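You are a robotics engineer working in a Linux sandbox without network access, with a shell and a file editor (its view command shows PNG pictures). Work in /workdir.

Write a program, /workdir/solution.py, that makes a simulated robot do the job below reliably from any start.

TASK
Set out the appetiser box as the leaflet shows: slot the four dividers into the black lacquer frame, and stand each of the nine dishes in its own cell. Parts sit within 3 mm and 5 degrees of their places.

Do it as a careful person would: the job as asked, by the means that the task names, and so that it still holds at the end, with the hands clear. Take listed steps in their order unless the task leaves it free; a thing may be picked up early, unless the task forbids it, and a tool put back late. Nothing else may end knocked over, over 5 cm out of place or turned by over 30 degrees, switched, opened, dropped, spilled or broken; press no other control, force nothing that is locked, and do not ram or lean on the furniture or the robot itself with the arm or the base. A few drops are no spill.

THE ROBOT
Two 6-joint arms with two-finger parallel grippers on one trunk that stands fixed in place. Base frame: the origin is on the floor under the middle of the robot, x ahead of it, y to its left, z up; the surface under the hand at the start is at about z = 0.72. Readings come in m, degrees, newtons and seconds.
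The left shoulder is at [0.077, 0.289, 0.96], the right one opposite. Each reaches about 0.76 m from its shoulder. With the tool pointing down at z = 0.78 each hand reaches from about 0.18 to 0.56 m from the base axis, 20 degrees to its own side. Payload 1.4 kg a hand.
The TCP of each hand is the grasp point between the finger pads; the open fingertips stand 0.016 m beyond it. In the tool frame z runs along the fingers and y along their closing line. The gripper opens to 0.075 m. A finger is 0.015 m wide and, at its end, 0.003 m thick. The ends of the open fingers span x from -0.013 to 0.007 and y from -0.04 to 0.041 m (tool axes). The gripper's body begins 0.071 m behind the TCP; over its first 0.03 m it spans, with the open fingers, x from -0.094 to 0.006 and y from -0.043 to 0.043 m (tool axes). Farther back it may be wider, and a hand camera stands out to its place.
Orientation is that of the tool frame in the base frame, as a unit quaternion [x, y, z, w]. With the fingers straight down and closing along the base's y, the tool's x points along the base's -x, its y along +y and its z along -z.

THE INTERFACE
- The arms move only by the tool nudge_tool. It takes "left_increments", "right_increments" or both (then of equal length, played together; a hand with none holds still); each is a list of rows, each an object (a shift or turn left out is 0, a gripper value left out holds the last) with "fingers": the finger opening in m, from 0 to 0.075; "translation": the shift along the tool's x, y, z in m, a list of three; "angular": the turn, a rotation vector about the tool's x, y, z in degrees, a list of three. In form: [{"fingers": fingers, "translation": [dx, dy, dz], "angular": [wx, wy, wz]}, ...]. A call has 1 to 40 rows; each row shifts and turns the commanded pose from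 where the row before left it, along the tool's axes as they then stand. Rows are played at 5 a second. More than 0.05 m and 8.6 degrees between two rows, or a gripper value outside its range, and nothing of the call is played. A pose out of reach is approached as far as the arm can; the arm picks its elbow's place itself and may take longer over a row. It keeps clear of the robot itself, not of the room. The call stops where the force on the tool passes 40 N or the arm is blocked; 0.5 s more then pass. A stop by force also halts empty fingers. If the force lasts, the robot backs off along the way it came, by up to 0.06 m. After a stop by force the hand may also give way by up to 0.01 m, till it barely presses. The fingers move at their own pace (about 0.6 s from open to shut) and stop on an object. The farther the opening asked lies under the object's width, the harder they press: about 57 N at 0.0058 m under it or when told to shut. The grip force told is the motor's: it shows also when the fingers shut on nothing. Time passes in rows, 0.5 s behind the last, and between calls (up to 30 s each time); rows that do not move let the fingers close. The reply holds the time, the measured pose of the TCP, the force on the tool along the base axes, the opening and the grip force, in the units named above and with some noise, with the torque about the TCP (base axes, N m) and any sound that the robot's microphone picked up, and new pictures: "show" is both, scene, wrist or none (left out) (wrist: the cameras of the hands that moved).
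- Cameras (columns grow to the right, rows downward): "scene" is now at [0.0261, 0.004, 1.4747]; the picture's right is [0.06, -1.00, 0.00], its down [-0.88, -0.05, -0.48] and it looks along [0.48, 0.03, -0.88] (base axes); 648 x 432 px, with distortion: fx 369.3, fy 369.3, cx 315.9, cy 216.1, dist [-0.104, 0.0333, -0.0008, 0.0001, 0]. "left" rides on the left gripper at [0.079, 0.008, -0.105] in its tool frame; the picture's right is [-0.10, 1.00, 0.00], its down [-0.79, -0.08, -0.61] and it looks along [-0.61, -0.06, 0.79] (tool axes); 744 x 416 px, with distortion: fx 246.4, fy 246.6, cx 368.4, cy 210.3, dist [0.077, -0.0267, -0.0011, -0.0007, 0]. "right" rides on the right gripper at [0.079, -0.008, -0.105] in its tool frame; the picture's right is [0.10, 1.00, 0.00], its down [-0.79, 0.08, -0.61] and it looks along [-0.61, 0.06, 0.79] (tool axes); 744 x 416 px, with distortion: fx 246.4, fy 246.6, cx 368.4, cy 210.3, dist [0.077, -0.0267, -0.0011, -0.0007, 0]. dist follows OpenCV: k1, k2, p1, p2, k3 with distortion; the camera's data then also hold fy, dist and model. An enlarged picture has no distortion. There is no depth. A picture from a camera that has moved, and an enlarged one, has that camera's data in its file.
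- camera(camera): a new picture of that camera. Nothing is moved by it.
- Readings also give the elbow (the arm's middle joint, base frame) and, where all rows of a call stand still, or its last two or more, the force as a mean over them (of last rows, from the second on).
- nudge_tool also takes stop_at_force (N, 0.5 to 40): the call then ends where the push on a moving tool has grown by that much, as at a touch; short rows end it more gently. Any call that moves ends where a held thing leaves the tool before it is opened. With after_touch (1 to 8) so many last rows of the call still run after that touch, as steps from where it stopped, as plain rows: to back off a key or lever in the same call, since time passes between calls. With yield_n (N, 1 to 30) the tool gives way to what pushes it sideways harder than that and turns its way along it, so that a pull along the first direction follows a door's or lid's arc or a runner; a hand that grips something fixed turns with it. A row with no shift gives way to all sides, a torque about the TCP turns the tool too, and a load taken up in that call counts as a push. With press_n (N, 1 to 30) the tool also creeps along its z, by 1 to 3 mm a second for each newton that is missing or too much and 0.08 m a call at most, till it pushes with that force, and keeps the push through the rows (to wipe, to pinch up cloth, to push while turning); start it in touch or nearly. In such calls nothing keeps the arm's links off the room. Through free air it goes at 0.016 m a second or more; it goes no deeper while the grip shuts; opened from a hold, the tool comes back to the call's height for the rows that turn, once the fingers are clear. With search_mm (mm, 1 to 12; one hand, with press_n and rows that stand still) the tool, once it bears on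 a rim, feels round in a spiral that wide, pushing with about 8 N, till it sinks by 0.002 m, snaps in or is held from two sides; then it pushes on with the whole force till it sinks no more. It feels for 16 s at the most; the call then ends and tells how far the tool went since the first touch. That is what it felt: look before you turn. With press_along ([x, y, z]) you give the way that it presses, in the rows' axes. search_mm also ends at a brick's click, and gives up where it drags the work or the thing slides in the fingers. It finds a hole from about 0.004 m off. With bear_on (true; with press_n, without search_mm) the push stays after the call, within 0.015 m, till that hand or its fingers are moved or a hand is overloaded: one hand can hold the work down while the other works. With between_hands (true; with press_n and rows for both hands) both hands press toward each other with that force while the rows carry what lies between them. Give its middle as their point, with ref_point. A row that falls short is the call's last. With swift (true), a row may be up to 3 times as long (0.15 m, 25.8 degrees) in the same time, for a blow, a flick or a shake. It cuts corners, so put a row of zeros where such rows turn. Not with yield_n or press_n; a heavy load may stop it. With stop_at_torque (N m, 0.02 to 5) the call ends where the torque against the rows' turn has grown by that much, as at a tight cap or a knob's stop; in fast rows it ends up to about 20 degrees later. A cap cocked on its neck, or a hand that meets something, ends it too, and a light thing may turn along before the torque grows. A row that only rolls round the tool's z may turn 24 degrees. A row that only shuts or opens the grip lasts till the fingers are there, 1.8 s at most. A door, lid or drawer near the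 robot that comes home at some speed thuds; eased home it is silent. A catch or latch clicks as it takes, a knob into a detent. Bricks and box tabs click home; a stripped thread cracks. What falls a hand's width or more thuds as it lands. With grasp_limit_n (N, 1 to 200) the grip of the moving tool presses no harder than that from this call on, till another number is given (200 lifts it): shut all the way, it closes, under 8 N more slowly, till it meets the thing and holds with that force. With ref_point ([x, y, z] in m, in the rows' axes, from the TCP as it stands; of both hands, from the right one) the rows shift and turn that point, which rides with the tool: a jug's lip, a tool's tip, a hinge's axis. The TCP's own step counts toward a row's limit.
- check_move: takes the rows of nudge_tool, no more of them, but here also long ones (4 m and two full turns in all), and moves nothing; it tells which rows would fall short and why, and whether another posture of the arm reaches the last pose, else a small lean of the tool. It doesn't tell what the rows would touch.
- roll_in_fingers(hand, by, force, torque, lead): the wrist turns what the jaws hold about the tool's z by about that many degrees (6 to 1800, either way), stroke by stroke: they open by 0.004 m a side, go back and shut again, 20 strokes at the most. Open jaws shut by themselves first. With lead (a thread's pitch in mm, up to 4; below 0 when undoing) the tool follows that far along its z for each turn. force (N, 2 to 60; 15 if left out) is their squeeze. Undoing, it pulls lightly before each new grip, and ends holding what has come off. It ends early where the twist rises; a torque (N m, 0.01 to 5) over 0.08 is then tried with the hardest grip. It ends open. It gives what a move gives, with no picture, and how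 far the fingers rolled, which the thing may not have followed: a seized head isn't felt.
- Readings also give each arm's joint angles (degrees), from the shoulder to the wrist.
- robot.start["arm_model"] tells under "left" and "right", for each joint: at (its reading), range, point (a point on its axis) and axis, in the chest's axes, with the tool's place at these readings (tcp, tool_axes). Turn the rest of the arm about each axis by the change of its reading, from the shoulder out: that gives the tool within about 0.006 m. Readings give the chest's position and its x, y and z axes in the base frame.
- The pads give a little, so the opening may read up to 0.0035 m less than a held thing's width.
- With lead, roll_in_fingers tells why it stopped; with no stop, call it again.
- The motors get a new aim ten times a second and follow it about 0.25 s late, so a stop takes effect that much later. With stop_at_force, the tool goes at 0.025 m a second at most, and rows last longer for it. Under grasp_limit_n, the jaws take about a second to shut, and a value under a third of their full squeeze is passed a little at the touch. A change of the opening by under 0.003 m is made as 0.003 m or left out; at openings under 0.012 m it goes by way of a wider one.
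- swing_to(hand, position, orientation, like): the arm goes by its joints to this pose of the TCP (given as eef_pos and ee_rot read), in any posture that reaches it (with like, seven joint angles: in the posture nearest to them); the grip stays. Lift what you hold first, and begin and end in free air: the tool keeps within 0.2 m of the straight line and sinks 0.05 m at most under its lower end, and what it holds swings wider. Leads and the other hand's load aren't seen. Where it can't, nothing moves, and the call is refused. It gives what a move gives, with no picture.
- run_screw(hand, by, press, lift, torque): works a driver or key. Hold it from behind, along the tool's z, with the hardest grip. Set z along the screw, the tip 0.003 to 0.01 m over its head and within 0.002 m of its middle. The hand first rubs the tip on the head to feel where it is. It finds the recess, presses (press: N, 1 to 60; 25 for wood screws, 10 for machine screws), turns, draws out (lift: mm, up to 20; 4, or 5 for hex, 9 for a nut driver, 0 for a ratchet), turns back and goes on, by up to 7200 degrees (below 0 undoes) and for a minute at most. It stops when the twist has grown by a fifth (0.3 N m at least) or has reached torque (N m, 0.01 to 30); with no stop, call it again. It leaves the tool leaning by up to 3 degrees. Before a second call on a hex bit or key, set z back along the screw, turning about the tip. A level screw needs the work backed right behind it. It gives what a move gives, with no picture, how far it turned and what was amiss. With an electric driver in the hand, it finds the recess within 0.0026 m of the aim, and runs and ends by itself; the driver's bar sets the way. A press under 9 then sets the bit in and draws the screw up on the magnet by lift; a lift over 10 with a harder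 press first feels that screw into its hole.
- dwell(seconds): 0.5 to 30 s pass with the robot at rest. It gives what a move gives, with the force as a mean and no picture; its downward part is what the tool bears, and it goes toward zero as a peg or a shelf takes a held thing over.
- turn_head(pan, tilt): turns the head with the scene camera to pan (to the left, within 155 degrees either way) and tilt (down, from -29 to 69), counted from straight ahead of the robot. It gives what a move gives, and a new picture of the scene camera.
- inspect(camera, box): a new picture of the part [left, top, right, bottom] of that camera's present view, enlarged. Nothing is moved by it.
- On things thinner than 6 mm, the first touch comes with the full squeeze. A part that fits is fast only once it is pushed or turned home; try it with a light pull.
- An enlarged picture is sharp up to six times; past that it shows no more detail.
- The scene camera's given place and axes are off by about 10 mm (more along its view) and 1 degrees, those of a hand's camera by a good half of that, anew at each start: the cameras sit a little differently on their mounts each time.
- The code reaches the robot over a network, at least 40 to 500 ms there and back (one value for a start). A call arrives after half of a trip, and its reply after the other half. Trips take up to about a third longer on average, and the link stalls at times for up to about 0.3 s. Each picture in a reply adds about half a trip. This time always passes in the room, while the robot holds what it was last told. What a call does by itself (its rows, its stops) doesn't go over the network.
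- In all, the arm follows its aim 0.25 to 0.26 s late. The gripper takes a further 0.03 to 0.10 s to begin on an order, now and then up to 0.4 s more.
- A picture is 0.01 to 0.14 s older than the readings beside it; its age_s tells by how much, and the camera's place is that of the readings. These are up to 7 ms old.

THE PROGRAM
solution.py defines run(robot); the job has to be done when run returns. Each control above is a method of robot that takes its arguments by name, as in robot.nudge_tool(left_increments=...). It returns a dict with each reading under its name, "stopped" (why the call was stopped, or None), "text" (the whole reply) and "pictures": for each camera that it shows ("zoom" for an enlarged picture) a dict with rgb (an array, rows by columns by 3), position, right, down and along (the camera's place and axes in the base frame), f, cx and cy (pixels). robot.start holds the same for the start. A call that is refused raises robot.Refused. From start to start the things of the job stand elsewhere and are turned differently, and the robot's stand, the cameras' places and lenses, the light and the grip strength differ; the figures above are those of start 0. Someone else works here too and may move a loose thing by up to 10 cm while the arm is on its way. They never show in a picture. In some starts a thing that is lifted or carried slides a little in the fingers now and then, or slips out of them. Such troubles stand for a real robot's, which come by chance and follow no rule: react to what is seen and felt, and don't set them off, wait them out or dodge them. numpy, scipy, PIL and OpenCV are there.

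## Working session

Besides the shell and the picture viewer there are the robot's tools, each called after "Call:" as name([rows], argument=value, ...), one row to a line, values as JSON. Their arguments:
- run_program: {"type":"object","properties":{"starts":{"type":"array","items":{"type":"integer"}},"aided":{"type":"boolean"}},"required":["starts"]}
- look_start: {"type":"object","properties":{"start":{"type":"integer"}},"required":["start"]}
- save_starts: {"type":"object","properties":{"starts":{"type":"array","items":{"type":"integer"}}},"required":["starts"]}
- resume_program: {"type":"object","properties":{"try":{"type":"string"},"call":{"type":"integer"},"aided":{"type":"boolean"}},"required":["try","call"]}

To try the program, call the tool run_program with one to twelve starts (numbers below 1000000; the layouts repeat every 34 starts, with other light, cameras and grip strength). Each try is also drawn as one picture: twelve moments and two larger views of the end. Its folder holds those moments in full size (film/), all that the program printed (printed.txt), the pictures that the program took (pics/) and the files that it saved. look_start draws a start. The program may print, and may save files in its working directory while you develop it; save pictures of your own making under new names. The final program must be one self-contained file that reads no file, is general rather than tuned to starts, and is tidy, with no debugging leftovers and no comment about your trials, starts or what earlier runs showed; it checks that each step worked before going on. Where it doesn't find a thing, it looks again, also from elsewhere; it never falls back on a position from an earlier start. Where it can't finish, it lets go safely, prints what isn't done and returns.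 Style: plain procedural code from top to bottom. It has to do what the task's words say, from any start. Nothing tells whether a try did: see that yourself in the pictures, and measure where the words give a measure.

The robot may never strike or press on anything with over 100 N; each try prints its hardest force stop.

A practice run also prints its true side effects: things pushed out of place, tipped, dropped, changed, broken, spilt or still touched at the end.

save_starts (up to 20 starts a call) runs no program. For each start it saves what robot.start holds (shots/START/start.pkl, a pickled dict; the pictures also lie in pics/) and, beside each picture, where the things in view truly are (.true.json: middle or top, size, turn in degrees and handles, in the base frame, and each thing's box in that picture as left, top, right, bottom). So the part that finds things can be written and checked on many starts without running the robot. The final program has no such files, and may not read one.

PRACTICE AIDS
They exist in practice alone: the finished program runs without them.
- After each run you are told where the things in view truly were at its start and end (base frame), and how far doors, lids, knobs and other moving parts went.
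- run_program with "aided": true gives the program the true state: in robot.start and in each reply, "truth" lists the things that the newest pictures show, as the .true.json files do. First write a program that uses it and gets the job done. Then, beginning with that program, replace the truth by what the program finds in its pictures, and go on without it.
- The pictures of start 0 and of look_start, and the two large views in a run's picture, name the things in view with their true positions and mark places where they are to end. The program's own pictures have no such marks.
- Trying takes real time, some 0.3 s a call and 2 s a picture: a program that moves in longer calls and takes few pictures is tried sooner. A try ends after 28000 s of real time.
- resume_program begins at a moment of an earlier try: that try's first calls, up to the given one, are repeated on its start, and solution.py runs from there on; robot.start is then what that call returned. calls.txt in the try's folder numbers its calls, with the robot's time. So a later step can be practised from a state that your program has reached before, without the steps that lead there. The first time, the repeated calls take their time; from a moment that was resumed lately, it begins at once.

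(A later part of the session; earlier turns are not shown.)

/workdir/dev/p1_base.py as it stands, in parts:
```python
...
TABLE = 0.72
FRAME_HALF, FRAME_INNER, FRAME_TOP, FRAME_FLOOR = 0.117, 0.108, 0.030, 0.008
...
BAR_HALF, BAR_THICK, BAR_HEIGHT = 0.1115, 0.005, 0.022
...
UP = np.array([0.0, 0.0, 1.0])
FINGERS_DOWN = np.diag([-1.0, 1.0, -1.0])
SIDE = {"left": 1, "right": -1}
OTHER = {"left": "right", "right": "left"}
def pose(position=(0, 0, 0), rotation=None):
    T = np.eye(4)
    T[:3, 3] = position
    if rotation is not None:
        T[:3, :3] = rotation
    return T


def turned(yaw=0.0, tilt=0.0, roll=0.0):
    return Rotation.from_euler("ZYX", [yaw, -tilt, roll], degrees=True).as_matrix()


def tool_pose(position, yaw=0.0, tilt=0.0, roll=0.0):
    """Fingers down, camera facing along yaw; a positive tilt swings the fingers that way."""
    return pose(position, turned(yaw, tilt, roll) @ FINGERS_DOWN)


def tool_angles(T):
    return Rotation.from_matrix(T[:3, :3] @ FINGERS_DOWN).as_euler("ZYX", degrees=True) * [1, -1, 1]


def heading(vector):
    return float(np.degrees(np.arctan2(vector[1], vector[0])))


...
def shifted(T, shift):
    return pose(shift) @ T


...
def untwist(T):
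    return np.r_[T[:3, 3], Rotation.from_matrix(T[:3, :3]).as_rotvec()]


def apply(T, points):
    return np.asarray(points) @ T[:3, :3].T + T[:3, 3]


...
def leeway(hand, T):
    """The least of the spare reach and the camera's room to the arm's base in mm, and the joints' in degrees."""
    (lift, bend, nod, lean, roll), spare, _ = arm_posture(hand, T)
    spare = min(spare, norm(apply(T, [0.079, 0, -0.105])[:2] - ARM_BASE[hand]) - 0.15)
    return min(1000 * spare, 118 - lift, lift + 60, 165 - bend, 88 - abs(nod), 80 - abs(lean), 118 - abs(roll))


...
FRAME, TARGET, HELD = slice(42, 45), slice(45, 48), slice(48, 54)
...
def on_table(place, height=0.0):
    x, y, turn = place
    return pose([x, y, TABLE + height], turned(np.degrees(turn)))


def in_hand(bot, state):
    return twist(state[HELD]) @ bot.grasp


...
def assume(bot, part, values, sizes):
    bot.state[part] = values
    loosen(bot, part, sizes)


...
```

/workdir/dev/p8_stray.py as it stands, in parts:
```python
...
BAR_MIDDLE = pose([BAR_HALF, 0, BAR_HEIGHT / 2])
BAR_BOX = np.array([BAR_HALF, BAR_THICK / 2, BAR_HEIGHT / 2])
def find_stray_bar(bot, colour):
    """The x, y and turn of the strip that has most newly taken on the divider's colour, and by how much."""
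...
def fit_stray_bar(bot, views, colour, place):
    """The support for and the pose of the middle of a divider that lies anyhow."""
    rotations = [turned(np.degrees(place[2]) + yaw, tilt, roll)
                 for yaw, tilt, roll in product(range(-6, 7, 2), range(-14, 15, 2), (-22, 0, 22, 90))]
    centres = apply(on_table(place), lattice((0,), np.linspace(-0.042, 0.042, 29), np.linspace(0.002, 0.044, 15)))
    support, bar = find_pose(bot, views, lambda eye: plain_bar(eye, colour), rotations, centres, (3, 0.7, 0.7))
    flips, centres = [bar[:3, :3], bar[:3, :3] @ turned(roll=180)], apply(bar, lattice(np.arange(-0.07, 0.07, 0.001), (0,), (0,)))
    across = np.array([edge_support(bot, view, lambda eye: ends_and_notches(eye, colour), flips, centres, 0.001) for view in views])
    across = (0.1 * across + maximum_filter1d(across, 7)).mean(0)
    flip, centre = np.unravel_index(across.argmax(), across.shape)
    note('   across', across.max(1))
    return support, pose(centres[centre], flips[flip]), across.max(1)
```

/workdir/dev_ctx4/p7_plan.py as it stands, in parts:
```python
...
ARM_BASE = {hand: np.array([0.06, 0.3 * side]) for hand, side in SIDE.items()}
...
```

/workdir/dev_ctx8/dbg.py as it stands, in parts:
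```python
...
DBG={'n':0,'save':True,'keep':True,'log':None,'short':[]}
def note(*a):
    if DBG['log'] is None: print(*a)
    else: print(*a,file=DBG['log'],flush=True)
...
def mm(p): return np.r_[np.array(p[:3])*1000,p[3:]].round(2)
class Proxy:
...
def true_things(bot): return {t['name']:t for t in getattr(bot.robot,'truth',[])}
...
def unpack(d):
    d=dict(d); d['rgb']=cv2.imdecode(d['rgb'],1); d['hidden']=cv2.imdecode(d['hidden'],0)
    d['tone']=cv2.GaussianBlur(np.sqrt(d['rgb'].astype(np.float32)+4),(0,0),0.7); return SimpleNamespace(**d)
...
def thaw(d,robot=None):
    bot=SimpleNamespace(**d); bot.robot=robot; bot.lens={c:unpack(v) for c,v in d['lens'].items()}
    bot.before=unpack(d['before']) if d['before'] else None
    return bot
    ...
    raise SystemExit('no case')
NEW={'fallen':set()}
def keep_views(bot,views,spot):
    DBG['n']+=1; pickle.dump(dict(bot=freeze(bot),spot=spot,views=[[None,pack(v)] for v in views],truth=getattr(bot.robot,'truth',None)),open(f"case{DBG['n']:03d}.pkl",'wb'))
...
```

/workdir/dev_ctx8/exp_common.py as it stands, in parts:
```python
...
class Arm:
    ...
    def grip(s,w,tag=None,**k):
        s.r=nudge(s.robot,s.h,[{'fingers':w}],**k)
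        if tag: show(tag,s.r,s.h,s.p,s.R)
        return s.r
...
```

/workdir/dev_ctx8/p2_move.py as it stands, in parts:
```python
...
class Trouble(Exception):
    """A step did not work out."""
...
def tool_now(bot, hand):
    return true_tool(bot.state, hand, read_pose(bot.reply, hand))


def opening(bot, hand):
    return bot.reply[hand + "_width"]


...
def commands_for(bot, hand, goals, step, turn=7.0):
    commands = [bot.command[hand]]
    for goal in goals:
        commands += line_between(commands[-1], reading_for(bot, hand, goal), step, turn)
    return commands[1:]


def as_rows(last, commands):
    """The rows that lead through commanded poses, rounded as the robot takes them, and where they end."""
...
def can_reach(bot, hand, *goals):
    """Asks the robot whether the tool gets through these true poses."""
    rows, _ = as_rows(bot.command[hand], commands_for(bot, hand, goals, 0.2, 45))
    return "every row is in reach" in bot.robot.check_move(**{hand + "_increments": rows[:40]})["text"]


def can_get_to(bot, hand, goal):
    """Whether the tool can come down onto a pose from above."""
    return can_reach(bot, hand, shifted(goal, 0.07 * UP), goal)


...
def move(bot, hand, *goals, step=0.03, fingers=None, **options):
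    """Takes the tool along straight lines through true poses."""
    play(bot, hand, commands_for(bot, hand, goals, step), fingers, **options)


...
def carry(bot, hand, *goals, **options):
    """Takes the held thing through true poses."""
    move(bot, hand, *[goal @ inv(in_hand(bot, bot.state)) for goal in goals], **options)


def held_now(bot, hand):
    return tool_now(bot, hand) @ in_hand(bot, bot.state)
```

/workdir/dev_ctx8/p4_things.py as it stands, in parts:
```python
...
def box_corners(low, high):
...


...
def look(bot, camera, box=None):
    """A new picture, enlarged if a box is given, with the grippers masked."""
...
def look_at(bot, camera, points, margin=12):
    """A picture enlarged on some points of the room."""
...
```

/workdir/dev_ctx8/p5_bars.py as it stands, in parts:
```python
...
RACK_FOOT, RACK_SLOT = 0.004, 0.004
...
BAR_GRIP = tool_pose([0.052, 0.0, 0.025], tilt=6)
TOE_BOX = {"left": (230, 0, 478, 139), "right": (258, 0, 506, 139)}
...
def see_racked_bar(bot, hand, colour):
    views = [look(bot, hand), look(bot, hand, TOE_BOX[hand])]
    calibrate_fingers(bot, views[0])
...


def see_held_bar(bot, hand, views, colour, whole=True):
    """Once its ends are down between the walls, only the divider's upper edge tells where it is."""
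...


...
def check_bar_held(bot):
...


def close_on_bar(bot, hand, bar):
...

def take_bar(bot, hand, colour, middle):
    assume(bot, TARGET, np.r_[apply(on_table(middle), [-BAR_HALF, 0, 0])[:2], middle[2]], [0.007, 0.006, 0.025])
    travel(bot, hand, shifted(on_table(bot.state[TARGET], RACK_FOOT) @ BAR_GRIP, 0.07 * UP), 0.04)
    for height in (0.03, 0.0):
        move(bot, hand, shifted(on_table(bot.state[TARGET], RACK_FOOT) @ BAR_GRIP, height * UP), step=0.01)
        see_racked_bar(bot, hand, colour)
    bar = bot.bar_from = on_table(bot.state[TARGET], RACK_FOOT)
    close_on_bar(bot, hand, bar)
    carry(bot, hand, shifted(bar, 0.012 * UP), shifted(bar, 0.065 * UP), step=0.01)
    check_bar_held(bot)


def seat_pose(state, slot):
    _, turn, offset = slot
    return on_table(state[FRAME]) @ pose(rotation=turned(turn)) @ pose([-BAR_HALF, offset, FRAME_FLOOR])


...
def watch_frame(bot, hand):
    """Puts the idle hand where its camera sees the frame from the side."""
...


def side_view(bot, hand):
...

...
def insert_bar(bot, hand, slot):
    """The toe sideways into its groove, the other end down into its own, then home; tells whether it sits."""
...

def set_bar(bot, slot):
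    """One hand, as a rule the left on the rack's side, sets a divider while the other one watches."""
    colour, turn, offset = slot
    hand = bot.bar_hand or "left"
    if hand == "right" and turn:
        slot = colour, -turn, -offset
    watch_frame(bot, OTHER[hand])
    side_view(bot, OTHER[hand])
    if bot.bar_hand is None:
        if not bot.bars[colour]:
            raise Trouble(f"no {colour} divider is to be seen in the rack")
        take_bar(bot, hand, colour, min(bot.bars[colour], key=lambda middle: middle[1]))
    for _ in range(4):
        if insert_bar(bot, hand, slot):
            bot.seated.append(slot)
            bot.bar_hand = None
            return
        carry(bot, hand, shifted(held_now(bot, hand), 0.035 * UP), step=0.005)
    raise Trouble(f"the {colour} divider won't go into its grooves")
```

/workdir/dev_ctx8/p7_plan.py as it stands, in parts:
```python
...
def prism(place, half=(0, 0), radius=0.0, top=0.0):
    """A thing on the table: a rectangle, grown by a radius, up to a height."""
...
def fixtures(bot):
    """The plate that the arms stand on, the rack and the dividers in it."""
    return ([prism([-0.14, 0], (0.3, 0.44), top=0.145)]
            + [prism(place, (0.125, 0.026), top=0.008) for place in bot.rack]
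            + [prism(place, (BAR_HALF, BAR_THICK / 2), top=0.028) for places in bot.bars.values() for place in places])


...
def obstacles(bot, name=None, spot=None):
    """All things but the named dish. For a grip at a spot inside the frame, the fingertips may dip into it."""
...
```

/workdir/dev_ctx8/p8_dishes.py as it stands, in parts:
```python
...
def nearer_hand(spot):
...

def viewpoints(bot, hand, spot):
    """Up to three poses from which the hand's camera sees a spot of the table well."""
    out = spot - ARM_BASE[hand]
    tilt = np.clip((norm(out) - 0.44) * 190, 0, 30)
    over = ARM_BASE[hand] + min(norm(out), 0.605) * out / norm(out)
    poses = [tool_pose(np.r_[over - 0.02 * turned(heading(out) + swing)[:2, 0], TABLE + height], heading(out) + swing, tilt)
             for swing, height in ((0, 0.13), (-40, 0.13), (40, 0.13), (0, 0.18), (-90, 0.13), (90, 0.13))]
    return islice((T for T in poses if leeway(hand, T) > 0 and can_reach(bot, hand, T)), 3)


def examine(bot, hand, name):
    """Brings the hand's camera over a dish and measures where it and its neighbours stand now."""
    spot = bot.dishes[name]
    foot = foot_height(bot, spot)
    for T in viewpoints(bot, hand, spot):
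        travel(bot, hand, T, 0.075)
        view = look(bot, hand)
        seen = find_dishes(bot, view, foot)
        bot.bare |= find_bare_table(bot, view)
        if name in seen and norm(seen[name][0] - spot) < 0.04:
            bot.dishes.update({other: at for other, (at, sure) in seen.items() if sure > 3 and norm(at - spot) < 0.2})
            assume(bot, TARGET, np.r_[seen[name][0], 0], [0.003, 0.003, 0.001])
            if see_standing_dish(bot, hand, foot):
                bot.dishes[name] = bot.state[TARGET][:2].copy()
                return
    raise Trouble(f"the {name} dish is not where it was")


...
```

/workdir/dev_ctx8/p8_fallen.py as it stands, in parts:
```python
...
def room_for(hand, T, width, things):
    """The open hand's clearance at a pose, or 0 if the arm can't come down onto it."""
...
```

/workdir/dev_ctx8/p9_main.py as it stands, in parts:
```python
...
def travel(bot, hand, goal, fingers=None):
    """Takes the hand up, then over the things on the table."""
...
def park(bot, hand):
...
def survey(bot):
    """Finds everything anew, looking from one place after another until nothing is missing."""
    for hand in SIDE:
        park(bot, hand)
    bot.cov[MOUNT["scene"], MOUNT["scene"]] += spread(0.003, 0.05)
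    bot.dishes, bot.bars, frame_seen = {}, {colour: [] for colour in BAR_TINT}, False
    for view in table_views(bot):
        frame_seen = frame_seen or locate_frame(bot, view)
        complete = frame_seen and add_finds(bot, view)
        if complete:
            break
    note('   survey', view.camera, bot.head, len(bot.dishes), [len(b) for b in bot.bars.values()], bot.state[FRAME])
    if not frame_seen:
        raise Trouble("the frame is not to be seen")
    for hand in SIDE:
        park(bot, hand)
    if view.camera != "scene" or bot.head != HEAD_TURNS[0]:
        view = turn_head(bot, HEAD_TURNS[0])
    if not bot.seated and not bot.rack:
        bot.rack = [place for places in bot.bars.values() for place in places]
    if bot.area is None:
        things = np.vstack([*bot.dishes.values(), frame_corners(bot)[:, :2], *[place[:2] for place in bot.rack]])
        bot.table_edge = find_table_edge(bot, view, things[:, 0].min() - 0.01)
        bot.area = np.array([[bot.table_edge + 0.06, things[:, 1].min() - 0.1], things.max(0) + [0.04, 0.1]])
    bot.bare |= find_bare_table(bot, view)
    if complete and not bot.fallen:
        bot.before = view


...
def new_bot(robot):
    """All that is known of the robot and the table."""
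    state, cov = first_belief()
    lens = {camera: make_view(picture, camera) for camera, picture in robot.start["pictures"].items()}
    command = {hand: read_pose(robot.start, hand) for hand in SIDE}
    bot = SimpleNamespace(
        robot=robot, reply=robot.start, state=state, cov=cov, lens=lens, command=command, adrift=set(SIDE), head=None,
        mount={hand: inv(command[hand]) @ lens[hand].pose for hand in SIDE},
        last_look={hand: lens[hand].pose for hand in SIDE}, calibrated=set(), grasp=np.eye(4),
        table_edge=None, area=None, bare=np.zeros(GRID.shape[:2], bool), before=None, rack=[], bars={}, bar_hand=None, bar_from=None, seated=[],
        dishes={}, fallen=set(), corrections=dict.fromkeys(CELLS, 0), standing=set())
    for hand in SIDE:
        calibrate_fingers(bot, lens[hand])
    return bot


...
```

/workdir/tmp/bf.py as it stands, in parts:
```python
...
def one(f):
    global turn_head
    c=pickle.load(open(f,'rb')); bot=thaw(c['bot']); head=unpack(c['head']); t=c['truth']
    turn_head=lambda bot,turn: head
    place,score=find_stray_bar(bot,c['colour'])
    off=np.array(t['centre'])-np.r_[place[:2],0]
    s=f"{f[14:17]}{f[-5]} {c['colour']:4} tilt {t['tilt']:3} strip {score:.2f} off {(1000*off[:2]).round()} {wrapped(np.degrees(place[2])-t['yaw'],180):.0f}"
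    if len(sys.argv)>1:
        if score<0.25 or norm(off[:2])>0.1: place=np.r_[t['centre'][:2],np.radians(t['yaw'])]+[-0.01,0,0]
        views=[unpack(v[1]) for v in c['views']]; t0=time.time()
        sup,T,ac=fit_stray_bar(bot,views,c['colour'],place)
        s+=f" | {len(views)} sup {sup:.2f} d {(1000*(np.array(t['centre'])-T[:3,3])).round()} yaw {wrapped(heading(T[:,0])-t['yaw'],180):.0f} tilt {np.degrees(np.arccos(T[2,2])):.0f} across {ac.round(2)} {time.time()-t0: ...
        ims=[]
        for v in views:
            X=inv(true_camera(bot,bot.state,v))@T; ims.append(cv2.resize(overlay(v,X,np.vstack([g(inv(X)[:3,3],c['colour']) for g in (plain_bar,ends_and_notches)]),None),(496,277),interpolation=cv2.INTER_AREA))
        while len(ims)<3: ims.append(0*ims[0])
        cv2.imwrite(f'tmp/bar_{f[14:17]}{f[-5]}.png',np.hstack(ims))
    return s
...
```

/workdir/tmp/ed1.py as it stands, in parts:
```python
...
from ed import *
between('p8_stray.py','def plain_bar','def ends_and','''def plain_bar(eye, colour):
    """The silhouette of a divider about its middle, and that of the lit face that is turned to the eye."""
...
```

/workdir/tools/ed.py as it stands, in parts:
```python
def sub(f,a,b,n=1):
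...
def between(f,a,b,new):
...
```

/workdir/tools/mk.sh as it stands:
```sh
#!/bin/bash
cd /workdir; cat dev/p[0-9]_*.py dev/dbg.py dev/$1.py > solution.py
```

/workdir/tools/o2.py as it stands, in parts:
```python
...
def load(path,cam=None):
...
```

```bash
cd /workdir && python3 - <<'E'
import sys; sys.path.insert(0,'tools')
from ed import *
between('p8_stray.py','''    note('   across', across.max(1))''',None,'''    note('   across', across.max(1))
    return support, pose(centres[centre], flips[flip])


def locate_stray_bar(bot, colour):
    """The hand that is nearer to a divider that has left its slot and the pose of its middle, or None."""
    place, score = find_stray_bar(bot, colour)
    note('   strip', place, score)
    if score < (0.45 if bot.mishaps == 1 else 0.25):
        return None
    hand, views = nearer_hand(place[:2]), []
    for T in viewpoints(bot, hand, place[:2], 0.16, 65):
        travel(bot, hand, T, 0.075)
        views.append(look_at(bot, hand, apply(on_table(place), box_corners([-0.125, -0.025, 0], [0.125, 0.025, 0.05]))))
    keep_views(bot, views, place)
    support, middle = fit_stray_bar(bot, views, colour, place) if len(views) > 1 else (0.0, None)
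    note('   stray', support, None if middle is None else (middle[:3, 3], tool_angles(middle @ pose(rotation=FINGERS_DOWN))), [t for t in true_things(bot).values() if colour in t['name']])
    if support > 0.28:
        return hand, middle
    park(bot, hand)
    return None


def things_round_bar(bot, middle):
    """All things but the stray divider, the frame as its floor, walls and dividers."""
    bot.bars = {colour: [at for at in places if norm(at[:2] - middle[:2, 3]) > 0.03] for colour, places in bot.bars.items()}
    place = bot.state[FRAME]
    lines = [(90 * quarter, (FRAME_HALF + FRAME_INNER) / 2) for quarter in range(4)] + [slot[1:] for slot in bot.seated]
    walls = [prism(place + np.r_[offset * (on_table(place)[:3, :3] @ turned(turn))[:2, 1], np.radians(turn)],
                   (FRAME_HALF, (FRAME_HALF - FRAME_INNER) / 2), top=FRAME_TOP) for turn, offset in lines]
    return obstacles(bot)[:-1] + walls + [prism(place, (FRAME_HALF, FRAME_HALF), top=FRAME_FLOOR)]


def unrolled(T):
    return pose(T[:3, 3], turned(heading(T[:, 0]), np.degrees(np.arcsin(T[2, 0]))))


def take_standing_bar(bot, hand, middle):
    """Grips a divider that stands or leans on its edge, by either end."""
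    top = unrolled(middle @ pose(BAR_BOX * UP * np.sign(middle[2, 2])))
    bars = [top @ pose(rotation=turned(yaw)) @ pose([-BAR_HALF, 0, -BAR_HEIGHT]) for yaw in (0, 180)]
    things = things_round_bar(bot, middle)
    for bar, width, along in product(bars, (0.036, 0.022), (0.0, -0.012, 0.012, 0.024)):
        take = bar @ pose([along, 0, 0]) @ BAR_GRIP
        if room_for(hand, shifted(take, 0.004 * UP), width, things) > 0 and can_get_to(bot, hand, take):
            travel(bot, hand, shifted(take, 0.04 * UP), width)
            move(bot, hand, take, step=0.006)
            return lift_bar(bot, hand, bar)
    raise Trouble("there is no room to grip the fallen divider")


def plan_handover(giver, grasp):
    """The best pose of a divider that is held by its edges for the other hand to take it by its faces, or None."""
    taker, side, options = OTHER[giver], SIDE[giver], []
    for x, y, yaw, roll in product((0.3, 0.33, 0.36), (-0.08, -0.04, 0, 0.04), range(-15, 61, 15), (35, 45, 55)):
        bar = pose([x, y * side, TABLE + 0.11], turned(yaw * side, 0, roll * side))
        give, take = bar @ inv(grasp), bar @ BAR_GRIP
        room = min(leeway(hand, T @ pose([0, 0, -back])) for hand, T in ((giver, give), (taker, take)) for back in (0, 0.05))
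        if room > 6 and give[2, 2] < -0.4:
            options.append((min(room, 25) - abs(roll - 45) / 3 - abs(yaw) / 10, bar))
    return max(options, key=lambda option: option[0], default=(0, None))[1]


def plan_edge_grip(bot, hand, middle):
    """The hand's pose and opening for a divider that lies flat, the divider's pose in it, and that for the handover."""
    level, things, options = unrolled(middle), things_round_bar(bot, middle), []
    top_side = np.sign(middle[:3, 2] @ level[:3, 1])
    for end, along, turn, tilt, width in product((0, 180), (0, 0.02, 0.045), (0, 180), (0, 15, 30), (0.04, 0.03)):
        bar = level @ pose(rotation=turned(end, 0, -90 * top_side * np.cos(np.radians(end)))) @ inv(BAR_MIDDLE)
        take = level @ pose(rotation=turned(end)) @ tool_pose([along, 0, 0], turn, tilt) @ pose([0, 0, -0.0165])
        gap = room_for(hand, shifted(take, 0.004 * UP), width, things)
        if gap > 0:
            options.append((tilt / 3 + 300 * abs(along - 0.02) - 500 * width - 2000 * min(gap, 0.004), take, width, inv(take) @ bar))
    for _, take, width, grasp in sorted(options, key=lambda option: option[0]):
        meeting = plan_handover(hand, grasp)
        if meeting is not None and can_reach(bot, hand, shifted(take, 0.05 * UP), take, shifted(take, 0.07 * UP), meeting @ inv(grasp)):
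            note('   edge grip', take[:3, 3], tool_angles(take).round(), width, 'meet', meeting[:3, 3], tool_angles(meeting @ inv(grasp)).round(), tool_angles(meeting @ BAR_GRIP).round())
            return take, width, grasp, meeting
    raise Trouble("there is no room to grip the fallen divider")


def holds_bar_edges(bot, hand):
    return 0.015 < opening(bot, hand) < 0.026


def hand_over(bot, giver, colour, meeting):
    """The other hand closes in by eye and takes the divider by its faces."""
    taker = OTHER[giver]
    carry(bot, giver, meeting)
    travel(bot, taker, meeting @ BAR_GRIP @ pose([0, 0, -0.06]), 0.03)
    for back in (0.03, 0.0, 0.0):
        seen = holds_bar_edges(bot, giver) and see_held_bar(bot, giver, [look(bot, taker), look(bot, taker, TOE_BOX[taker])], colour)
        note('   meet', mm(untwist(inv(held_now(bot, giver) @ BAR_GRIP) @ tool_now(bot, taker)) * [1, 1, 1, 57.3, 57.3, 57.3]), mm(bot.state[HELD] * [1, 1, 1, 57.3, 57.3, 57.3]))
        if not seen:
            raise Trouble(f"the {colour} divider is not between the hands")
        move(bot, taker, held_now(bot, giver) @ BAR_GRIP @ pose([0, 0, -back]), step=0.008)
    close_on_bar(bot, taker, held_now(bot, giver))
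    grip(bot, giver, 0.045)
    move(bot, giver, tool_now(bot, giver) @ pose([0, 0, -0.05]), step=0.01)
    park(bot, giver)
    check_bar_held(bot)


def take_flat_bar(bot, hand, colour, middle):
    """Picks a divider up by its edges and hands it over. After a setback it goes back where it lay."""
    take, width, bot.grasp, meeting = plan_edge_grip(bot, hand, middle)
    travel(bot, hand, shifted(take, 0.04 * UP), width)
    move(bot, hand, shifted(take, 0.01 * UP), step=0.01)
    move(bot, hand, shifted(take, -0.007 * UP), step=0.003)
    take = tool_now(bot, hand)
    move(bot, hand, take)
    grip(bot, hand, 0.0, grasp_limit_n=200)
    if not holds_bar_edges(bot, hand):
        raise Trouble(f"the fingers did not close on the {colour} divider")
    assume(bot, HELD, 0.0, [0.003, 0.0005, 0.002, 0.03, 0.04, 0.01])
    try:
        move(bot, hand, shifted(take, 0.012 * UP), shifted(take, 0.08 * UP), step=0.01)
        hand_over(bot, hand, colour, meeting)
    except Trouble:
        if holds_bar_edges(bot, hand):
            bot.bar_hand = None
            grip(bot, OTHER[hand], 0.03)
            park(bot, OTHER[hand])
            travel(bot, hand, shifted(take, 0.003 * UP))
        raise


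def fetch_bar(bot, colour):
    """Gets a divider into one hand: the one that has fallen, if any has, or else the next from the rack."""
    stray = locate_stray_bar(bot, colour) if bot.mishaps and bot.before is not None else None
    bot.mishaps += 1
    if stray is None and not bot.bars[colour]:
        raise Trouble(f"no {colour} divider is to be seen")
    if stray is None:
        take_racked_bar(bot, "left", colour, min(bot.bars[colour], key=lambda middle: middle[1]))
    elif abs(stray[1][2, 2]) > 0.7:
        take_standing_bar(bot, *stray)
    else:
        take_flat_bar(bot, stray[0], colour, stray[1])
''')
between('p5_bars.py','def take_bar(','def seat_pose','''def lift_bar(bot, hand, bar):
    bot.bar_from = bar
    close_on_bar(bot, hand, bar)
    carry(bot, hand, shifted(bar, 0.012 * UP), shifted(bar, 0.065 * UP), step=0.01)
    check_bar_held(bot)


def take_racked_bar(bot, hand, colour, middle):
    assume(bot, TARGET, np.r_[apply(on_table(middle), [-BAR_HALF, 0, 0])[:2], middle[2]], [0.007, 0.006, 0.025])
    travel(bot, hand, shifted(on_table(bot.state[TARGET], RACK_FOOT) @ BAR_GRIP, 0.07 * UP), 0.04)
    for height in (0.03, 0.0):
        move(bot, hand, shifted(on_table(bot.state[TARGET], RACK_FOOT) @ BAR_GRIP, height * UP), step=0.01)
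        see_racked_bar(bot, hand, colour)
    lift_bar(bot, hand, on_table(bot.state[TARGET], RACK_FOOT))


''')
between('p5_bars.py','def set_bar(',None,'''def set_bar(bot, slot):
    """One hand, as a rule the left on the rack's side, sets a divider while the other one watches."""
    colour, turn, offset = slot
    if bot.bar_hand is None:
        fetch_bar(bot, colour)
    hand = bot.bar_hand
    if hand == "right" and turn:
        slot = colour, -turn, -offset
    watch_frame(bot, OTHER[hand])
    side_view(bot, OTHER[hand])
    for _ in range(4):
        if insert_bar(bot, hand, slot):
            bot.seated.append(slot)
            bot.bar_hand, bot.mishaps = None, 0
            return
        carry(bot, hand, shifted(held_now(bot, hand), 0.035 * UP), step=0.005)
    raise Trouble(f"the {colour} divider won't go into its grooves")
''')
between('p8_dishes.py','def viewpoints(','def examine','''def viewpoints(bot, hand, spot, height=0.13, apart=40):
    """Up to three poses from which the hand's camera sees a spot of the table well."""
    out = spot - ARM_BASE[hand]
    tilt = np.clip((norm(out) - 0.44) * 190, 0, 30)
    over = ARM_BASE[hand] + min(norm(out), 0.605) * out / norm(out)
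    poses = [tool_pose(np.r_[over - 0.02 * turned(heading(out) + swing)[:2, 0], TABLE + height + extra], heading(out) + swing, tilt)
             for swing, extra in ((0, 0), (-apart, 0), (apart, 0), (0, 0.05), (-90, 0), (90, 0))]
    return islice((T for T in poses if leeway(hand, T) > 0 and can_reach(bot, hand, T)), 3)


''')
sub('p9_main.py','if complete and not bot.fallen:','if complete and not bot.fallen and not bot.mishaps:')
sub('p9_main.py','bar_from=None, seated=[],','bar_from=None, mishaps=0, seated=[],')
sub('dbg.py',"NEW={'fallen':set()}","NEW={'fallen':set(),'mishaps':0}")
sub('p7_plan.py','(0.125, 0.026), top=0.008)','(0.125, 0.026), top=0.01)')
E
sed -i 's/sup,T,ac=fit_stray_bar/ac=np.zeros(1); sup,T=fit_stray_bar/' tmp/bf.py; grep -n "bot.before" dev/p*.py
```

```text
dev/p8_fallen.py:7:    (now, valid), (before, was_valid) = (top_view(bot, view, height) for view in (turn_head(bot, HEAD_TURNS[0]), bot.before))
dev/p8_stray.py:176:    stray = locate_stray_bar(bot, colour) if bot.mishaps and bot.before is not None else None
dev/p9_main.py:93:        bot.before = view
dev/p9_main.py:101:        if not lost or bot.before is None:
```

```bash
cd /workdir && python3 - <<'E'
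import sys; sys.path.insert(0,'tools')
from ed import *
between('p8_stray.py','def fetch_bar(',None,'''def rescue_bar(bot, colour):
    """Gets a divider that has fallen into one hand, unless it has dropped back into its slot."""
    hand, middle = locate_stray_bar(bot, colour)
    if hand is not None:
        bot.bar_tries += 1
        if abs(middle[2, 2]) > 0.7:
            take_standing_bar(bot, hand, middle)
        else:
            take_flat_bar(bot, hand, colour, middle)
''')
sub('p8_stray.py','bot.mishaps == 1 else 0.25):\n        return None','bot.bar_tries == 1 else 0.25):\n        return None, None')
sub('p8_stray.py','    park(bot, hand)\n    return None\n','    park(bot, hand)\n    return None, None\n')
sub('p8_stray.py','pose of its middle, or None."""','pose of its middle, or twice None."""')
between('p5_bars.py','    if bot.bar_hand is None:\n        fetch_bar','    for _ in range(4):\n        if insert','''    if bot.bar_hand is None and bot.bar_tries and bot.before is not None:
        rescue_bar(bot, colour)
    hand = bot.bar_hand or "left"
    if hand == "right" and turn:
        slot = colour, -turn, -offset
    watch_frame(bot, OTHER[hand])
    side_view(bot, OTHER[hand])
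    if bot.bar_hand is None:
        bot.bar_tries += 1
        if not bot.bars[colour]:
            raise Trouble(f"no {colour} divider is to be seen in the rack")
        take_racked_bar(bot, hand, colour, min(bot.bars[colour], key=lambda middle: middle[1]))
''')
sub('p5_bars.py','bot.mishaps','bot.bar_tries',0)
sub('p9_main.py','mishaps','bar_tries',0)
sub('dbg.py','mishaps','bar_tries',0)
E
cat > dev/e21.py <<'E'
# bench: full flow for the dividers, with forced drops on the way to the frame
plain_insert=insert_bar
def run(robot):
    global insert_bar, serve_dish, print
    DBG['log']=open('log.txt','w'); proxy=Proxy(robot); plain=print
    def quiet(*a,**k):
        if 'file' in k: return plain(*a,**k)
        plain(*[str(x)[:70] for x in a]); plain('PRINT',*a,file=DBG['log'],flush=True)
        plain('TRUTH',[(t['name'],t['centre'],t['yaw'],t['tilt']) for t in getattr(proxy,'truth',[]) if 'divider' in t['name']],file=DBG['log'],flush=True)
    print=quiet
    rng=np.random.default_rng(int(1e4*robot.start['left_eef_pos'][0])); done=set()
    def insert_bar(bot,hand,slot):
        k=len(bot.seated)
        if k in done: return plain_insert(bot,hand,slot)
        done.add(k); f=rng.choice([0.1,rng.uniform(0.1,1),rng.uniform(0.1,1),rng.uniform(0.1,1)])
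        goal=seat_pose(bot.state,slot)@pose([0.01,0,0.063],turned(0,10))@inv(in_hand(bot,bot.state))
        cmds=commands_for(bot,hand,[goal],0.03); n=max(1,int(round(f*len(cmds))))
        rows,last=as_rows(bot.command[hand],cmds[:n]); rows[max(0,n-2)]['fingers']=0.03
        bot.reply=proxy.nudge_tool(left_increments=rows); bot.command[hand]=last
        raise Trouble(f'drop {k} {f:.2f}')
    def serve_dish(bot,name): return False
    job(proxy)
E
sed -i '2i job=run' dev/e21.py
python3 - <<'E'
exec(open('/workdir/tools/o2.py').read())
import time
def note(*a): print(*a)
can_reach=lambda *a: True
for f in ['runs/043_start207/bar0.pkl','runs/043_start213/bar3.pkl','runs/043_start215/bar0.pkl','runs/043_start217/bar0.pkl','runs/043_start216/bar3.pkl','runs/043_start214/bar0.pkl']:
    c=pickle.load(open(f,'rb')); bot=thaw(c['bot']); head=unpack(c['head']); turn_head=lambda bot,turn: head
    place,score=find_stray_bar(bot,c['colour']); s,m=fit_stray_bar(bot,[unpack(v[1]) for v in c['views']],c['colour'],place)
    t=time.time()
    try:
        take,w,g,meet=plan_edge_grip(bot,'left',m); b=take@g@BAR_MIDDLE; print(m[:3,3],np.abs(b[:3,3]-m[:3,3]).max().round(4),(b[:3,2]@m[:3,2]).round(2),round(time.time()-t,1))
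    except Trouble as e: print(e)
E
```

```text
   poses [(0.47999998927116394, [-0.4, -0.9, -0.0]), (0.36000001430511475, [0.1, 0.3, 0.9]), (0.23000000417232513, [-0.2, -0.4, 0.9])]
   across [0.2549 0.16  ]
   edge grip [0.4108 0.2186 0.7578] [-26.   1.   0.] 0.04 meet [ 0.3  -0.08  0.83] [  0.  -0. -45.] [-4.  4. 45.]
[0.3932 0.2274 0.7409] 0.0 1.0 0.2
   poses [(0.5600000023841858, [0.1, -1.0, 0.0]), (0.3700000047683716, [0.0, -0.3, 1.0]), (0.27000001072883606, [0.0, 0.3, 1.0])]
   across [0.3226 0.1786]
   edge grip [0.495  0.2492 0.7522] [4. 1. 0.] 0.04 meet [ 0.3  -0.08  0.83] [  0.  -0. -45.] [-4.  4. 45.]
[0.4752 0.2479 0.7355] 0.0 1.0 0.1
   poses [(0.46000000834465027, [-0.3, -0.9, 0.0]), (0.3199999928474426, [0.1, 0.3, 1.0]), (0.27000001072883606, [-0.1, -0.4, 0.9])]
   across [0.1997 0.3381]
   edge grip [0.4404 0.3341 0.7544] [-19.   1.   0.] 0.03 meet [ 0.3  -0.08  0.83] [-150.   -0.   45.] [26.  4. 45.]
[0.4596 0.3274 0.7383] 0.0 1.0 0.2
   poses [(0.5400000214576721, [-1.0, -0.2, -0.2]), (0.30000001192092896, [0.1, -0.1, 1.0])]
   across [0.2911 0.2354]
   edge grip [0.4845 0.1534 0.7573] [-75. -10.   0.] 0.04 meet [ 0.3  -0.08  0.83] [  0.  -0. -45.] [-4.  4. 45.]
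[0.4786 0.1751 0.7444] 0.0 0.98 0.1
   poses [(0.5400000214576721, [-0.0, -1.0, 0.0]), (0.5, [-0.0, -0.2, 1.0]), (0.25, [-0.2, 0.5, 0.9])]
   across [0.3645 0.1972]
   edge grip [0.4668 0.2438 0.7503] [-0. -0.  0.] 0.04 meet [ 0.3  -0.08  0.83] [  0.  -0. -45.] [-4.  4. 45.]
[0.4466 0.2438 0.7339] 0.0 1.0 0.1
   poses [(0.6399999856948853, [-0.6, -0.8, -0.0]), (0.36000001430511475, [0.2, 0.3, 0.9]), (0.3199999928474426, [-0.3, -0.4, 0.9])]
   across [0.518  0.3425]
   edge grip [0.4425 0.1102 0.7726] [-35.   2.   0.] 0.04 meet [ 0.3  -0.08  0.83] [  0.  -0. -45.] [-4.  4. 45.]
[0.4266 0.1215 0.7555] 0.0 1.0 0.1
```

```bash
cd /workdir && bash tools/mk.sh e21 && python3 -c "import ast;ast.parse(open('solution.py').read())"
```

```text
(no output)
```

Call:
run_program(starts=[207,213], aided=true)

```text
start 207: the program ran to its end; ended at 1755 s after 819 calls; force stops 0; side effects: none; picture: runs/044_start207/film.png
truly, at the start (base frame, m): lacquer frame middle [0.356, 0.024, 0.735], turned -15.0 degrees; red divider middle [0.39, 0.348, 0.735], turned 0.0 degrees; pale divider middle [0.39, 0.296, 0.735], turned 0.0 degrees; red divider middle [0.39, 0.244, 0.735], turned 0.0 degrees; pale divider middle [0.39, 0.192, 0.735], turned 0.0 degrees; edamame dish middle [0.575, -0.078, 0.742], turned -57.0 degrees; tofu dish middle [0.676, -0.253, 0.742], turned 12.0 degrees; pumpkin dish middle [0.529, -0.478, 0.742], turned 59.0 degrees; black bean dish middle [0.39, -0.291, 0.742], turned 86.0 degrees; radish dish middle [0.28, -0.164, 0.742], turned -99.0 degrees; roe dish middle [0.471, -0.197, 0.742], turned -113.0 degrees; omelette dish middle [0.4, -0.428, 0.742], turned 102.0 degrees; cucumber dish middle [0.572, -0.301,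 0.742], turned 122.0 degrees; plum dish middle [0.285, -0.364, 0.742], turned -103.0 degrees
truly, at the end (base frame, m): lacquer frame middle [0.369, 0.006, 0.735], turned -2.0 degrees; red divider middle [0.333, 0.007, 0.739], turned 88.0 degrees; pale divider middle [0.37, 0.042, 0.739], turned -2.0 degrees; red divider middle [0.406, 0.004, 0.739], turned -92.0 degrees; pale divider middle [0.382, 0.129, 0.731], turned -2.0 degrees; edamame dish middle [0.575, -0.078, 0.742], turned -57.0 degrees; tofu dish middle [0.676, -0.253, 0.742], turned 12.0 degrees; pumpkin dish middle [0.529, -0.478, 0.742], turned 59.0 degrees; black bean dish middle [0.39, -0.291, 0.742], turned 86.0 degrees; radish dish middle [0.28, -0.164, 0.742], turned -99.0 degrees; roe dish middle [0.471, -0.197, 0.742], turned -113.0 degrees; omelette dish middle [0.4, -0.428, 0.742], turned 102.0 degrees; cucumber dish middle [0.572, -0.301, 0.742], turned 122.0 degrees; plum dish middle [0.285, -0.364, 0.742], turned -103.0 degrees; sushi boat leaflet middle [0.38, 0.791, 0.873], turned 180.0 degrees; lantern leaflet middle [0.33, -0.811, 0.873], turned 0.0 degrees
Setback: drop 0 0.10
Setback: drop 1 0.63
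Setback: drop 2 0.46
Setback: there is no room to grip the fallen divider
Setback: there is no room to grip the fallen divider
Setback: there is no room to grip the fallen divider
Setback: there is no room to grip the fallen divider
Setback: there is no room to grip the fallen divider
Setback: there is no room to grip the fallen divider
Setback: no pale divider is to be seen in the rack
Setback: drop 3 0.39
Setback: the left hand fell short of its goal
The four dividers are in and the nine dishes stand in their cells.

start 213: the program ran to its end; ended at 1050 s after 529 calls; force stops 0; side effects: none; picture: runs/044_start213/film.png
truly, at the start (base frame, m): lacquer frame middle [0.445, -0.043, 0.735], turned 75.0 degrees; red divider middle [0.49, 0.298, 0.735], turned 0.0 degrees; pale divider middle [0.49, 0.246, 0.735], turned 0.0 degrees; red divider middle [0.49, 0.194, 0.735], turned 0.0 degrees; pale divider middle [0.49, 0.142, 0.735], turned 0.0 degrees; edamame dish middle [0.345, -0.337, 0.742], turned -175.0 degrees; tofu dish middle [0.662, -0.16, 0.742], turned 65.0 degrees; pumpkin dish middle [0.393, -0.246, 0.742], turned -150.0 degrees; black bean dish middle [0.552, -0.462, 0.742], turned -118.0 degrees; radish dish middle [0.309, -0.483, 0.742], turned 23.0 degrees; roe dish middle [0.652, -0.339, 0.742], turned 113.0 degrees; omelette dish middle [0.434, -0.486, 0.742], turned -23.0 degrees; cucumber dish middle [0.561, -0.276, 0.742], turned 83.0 degrees; plum dish middle [0.493, -0.373, 0.742], turned -162.0 degrees; sushi boat leaflet middle [0.48, 0.741, 0.873], turned 180.0 degrees
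truly, at the end (base frame, m): lacquer frame middle [0.371, -0.045, 0.735], turned 86.0 degrees; red divider middle [0.334, -0.043, 0.739], turned -94.0 degrees; pale divider middle [0.373, -0.009, 0.739], turned -4.0 degrees; red divider middle [0.408, -0.048, 0.739], turned 86.0 degrees; pale divider middle [0.368, -0.082, 0.739], turned -4.0 degrees; edamame dish middle [0.345, -0.337, 0.742], turned -175.0 degrees; tofu dish middle [0.662, -0.16, 0.742], turned 65.0 degrees; pumpkin dish middle [0.393, -0.246, 0.742], turned -150.0 degrees; black bean dish middle [0.552, -0.462, 0.742], turned -118.0 degrees; radish dish middle [0.309, -0.483, 0.742], turned 23.0 degrees; roe dish middle [0.652, -0.339, 0.742], turned 113.0 degrees; omelette dish middle [0.434, -0.486, 0.742], turned -23.0 degrees; cucumber dish middle [0.561, -0.276, 0.742], turned 83.0 degrees; plum dish middle [0.493, -0.373, 0.742], turned -162.0 degrees; sushi boat leaflet middle [0.48, 0.741, 0.873], turned 180.0 degrees
Setback: drop 0 0.61
Setback: the red divider won't go into its grooves
Setback: drop 1 0.10
Setback: drop 2 0.76
Setback: drop 3 0.10
The four dividers are in and the nine dishes stand in their cells.
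```

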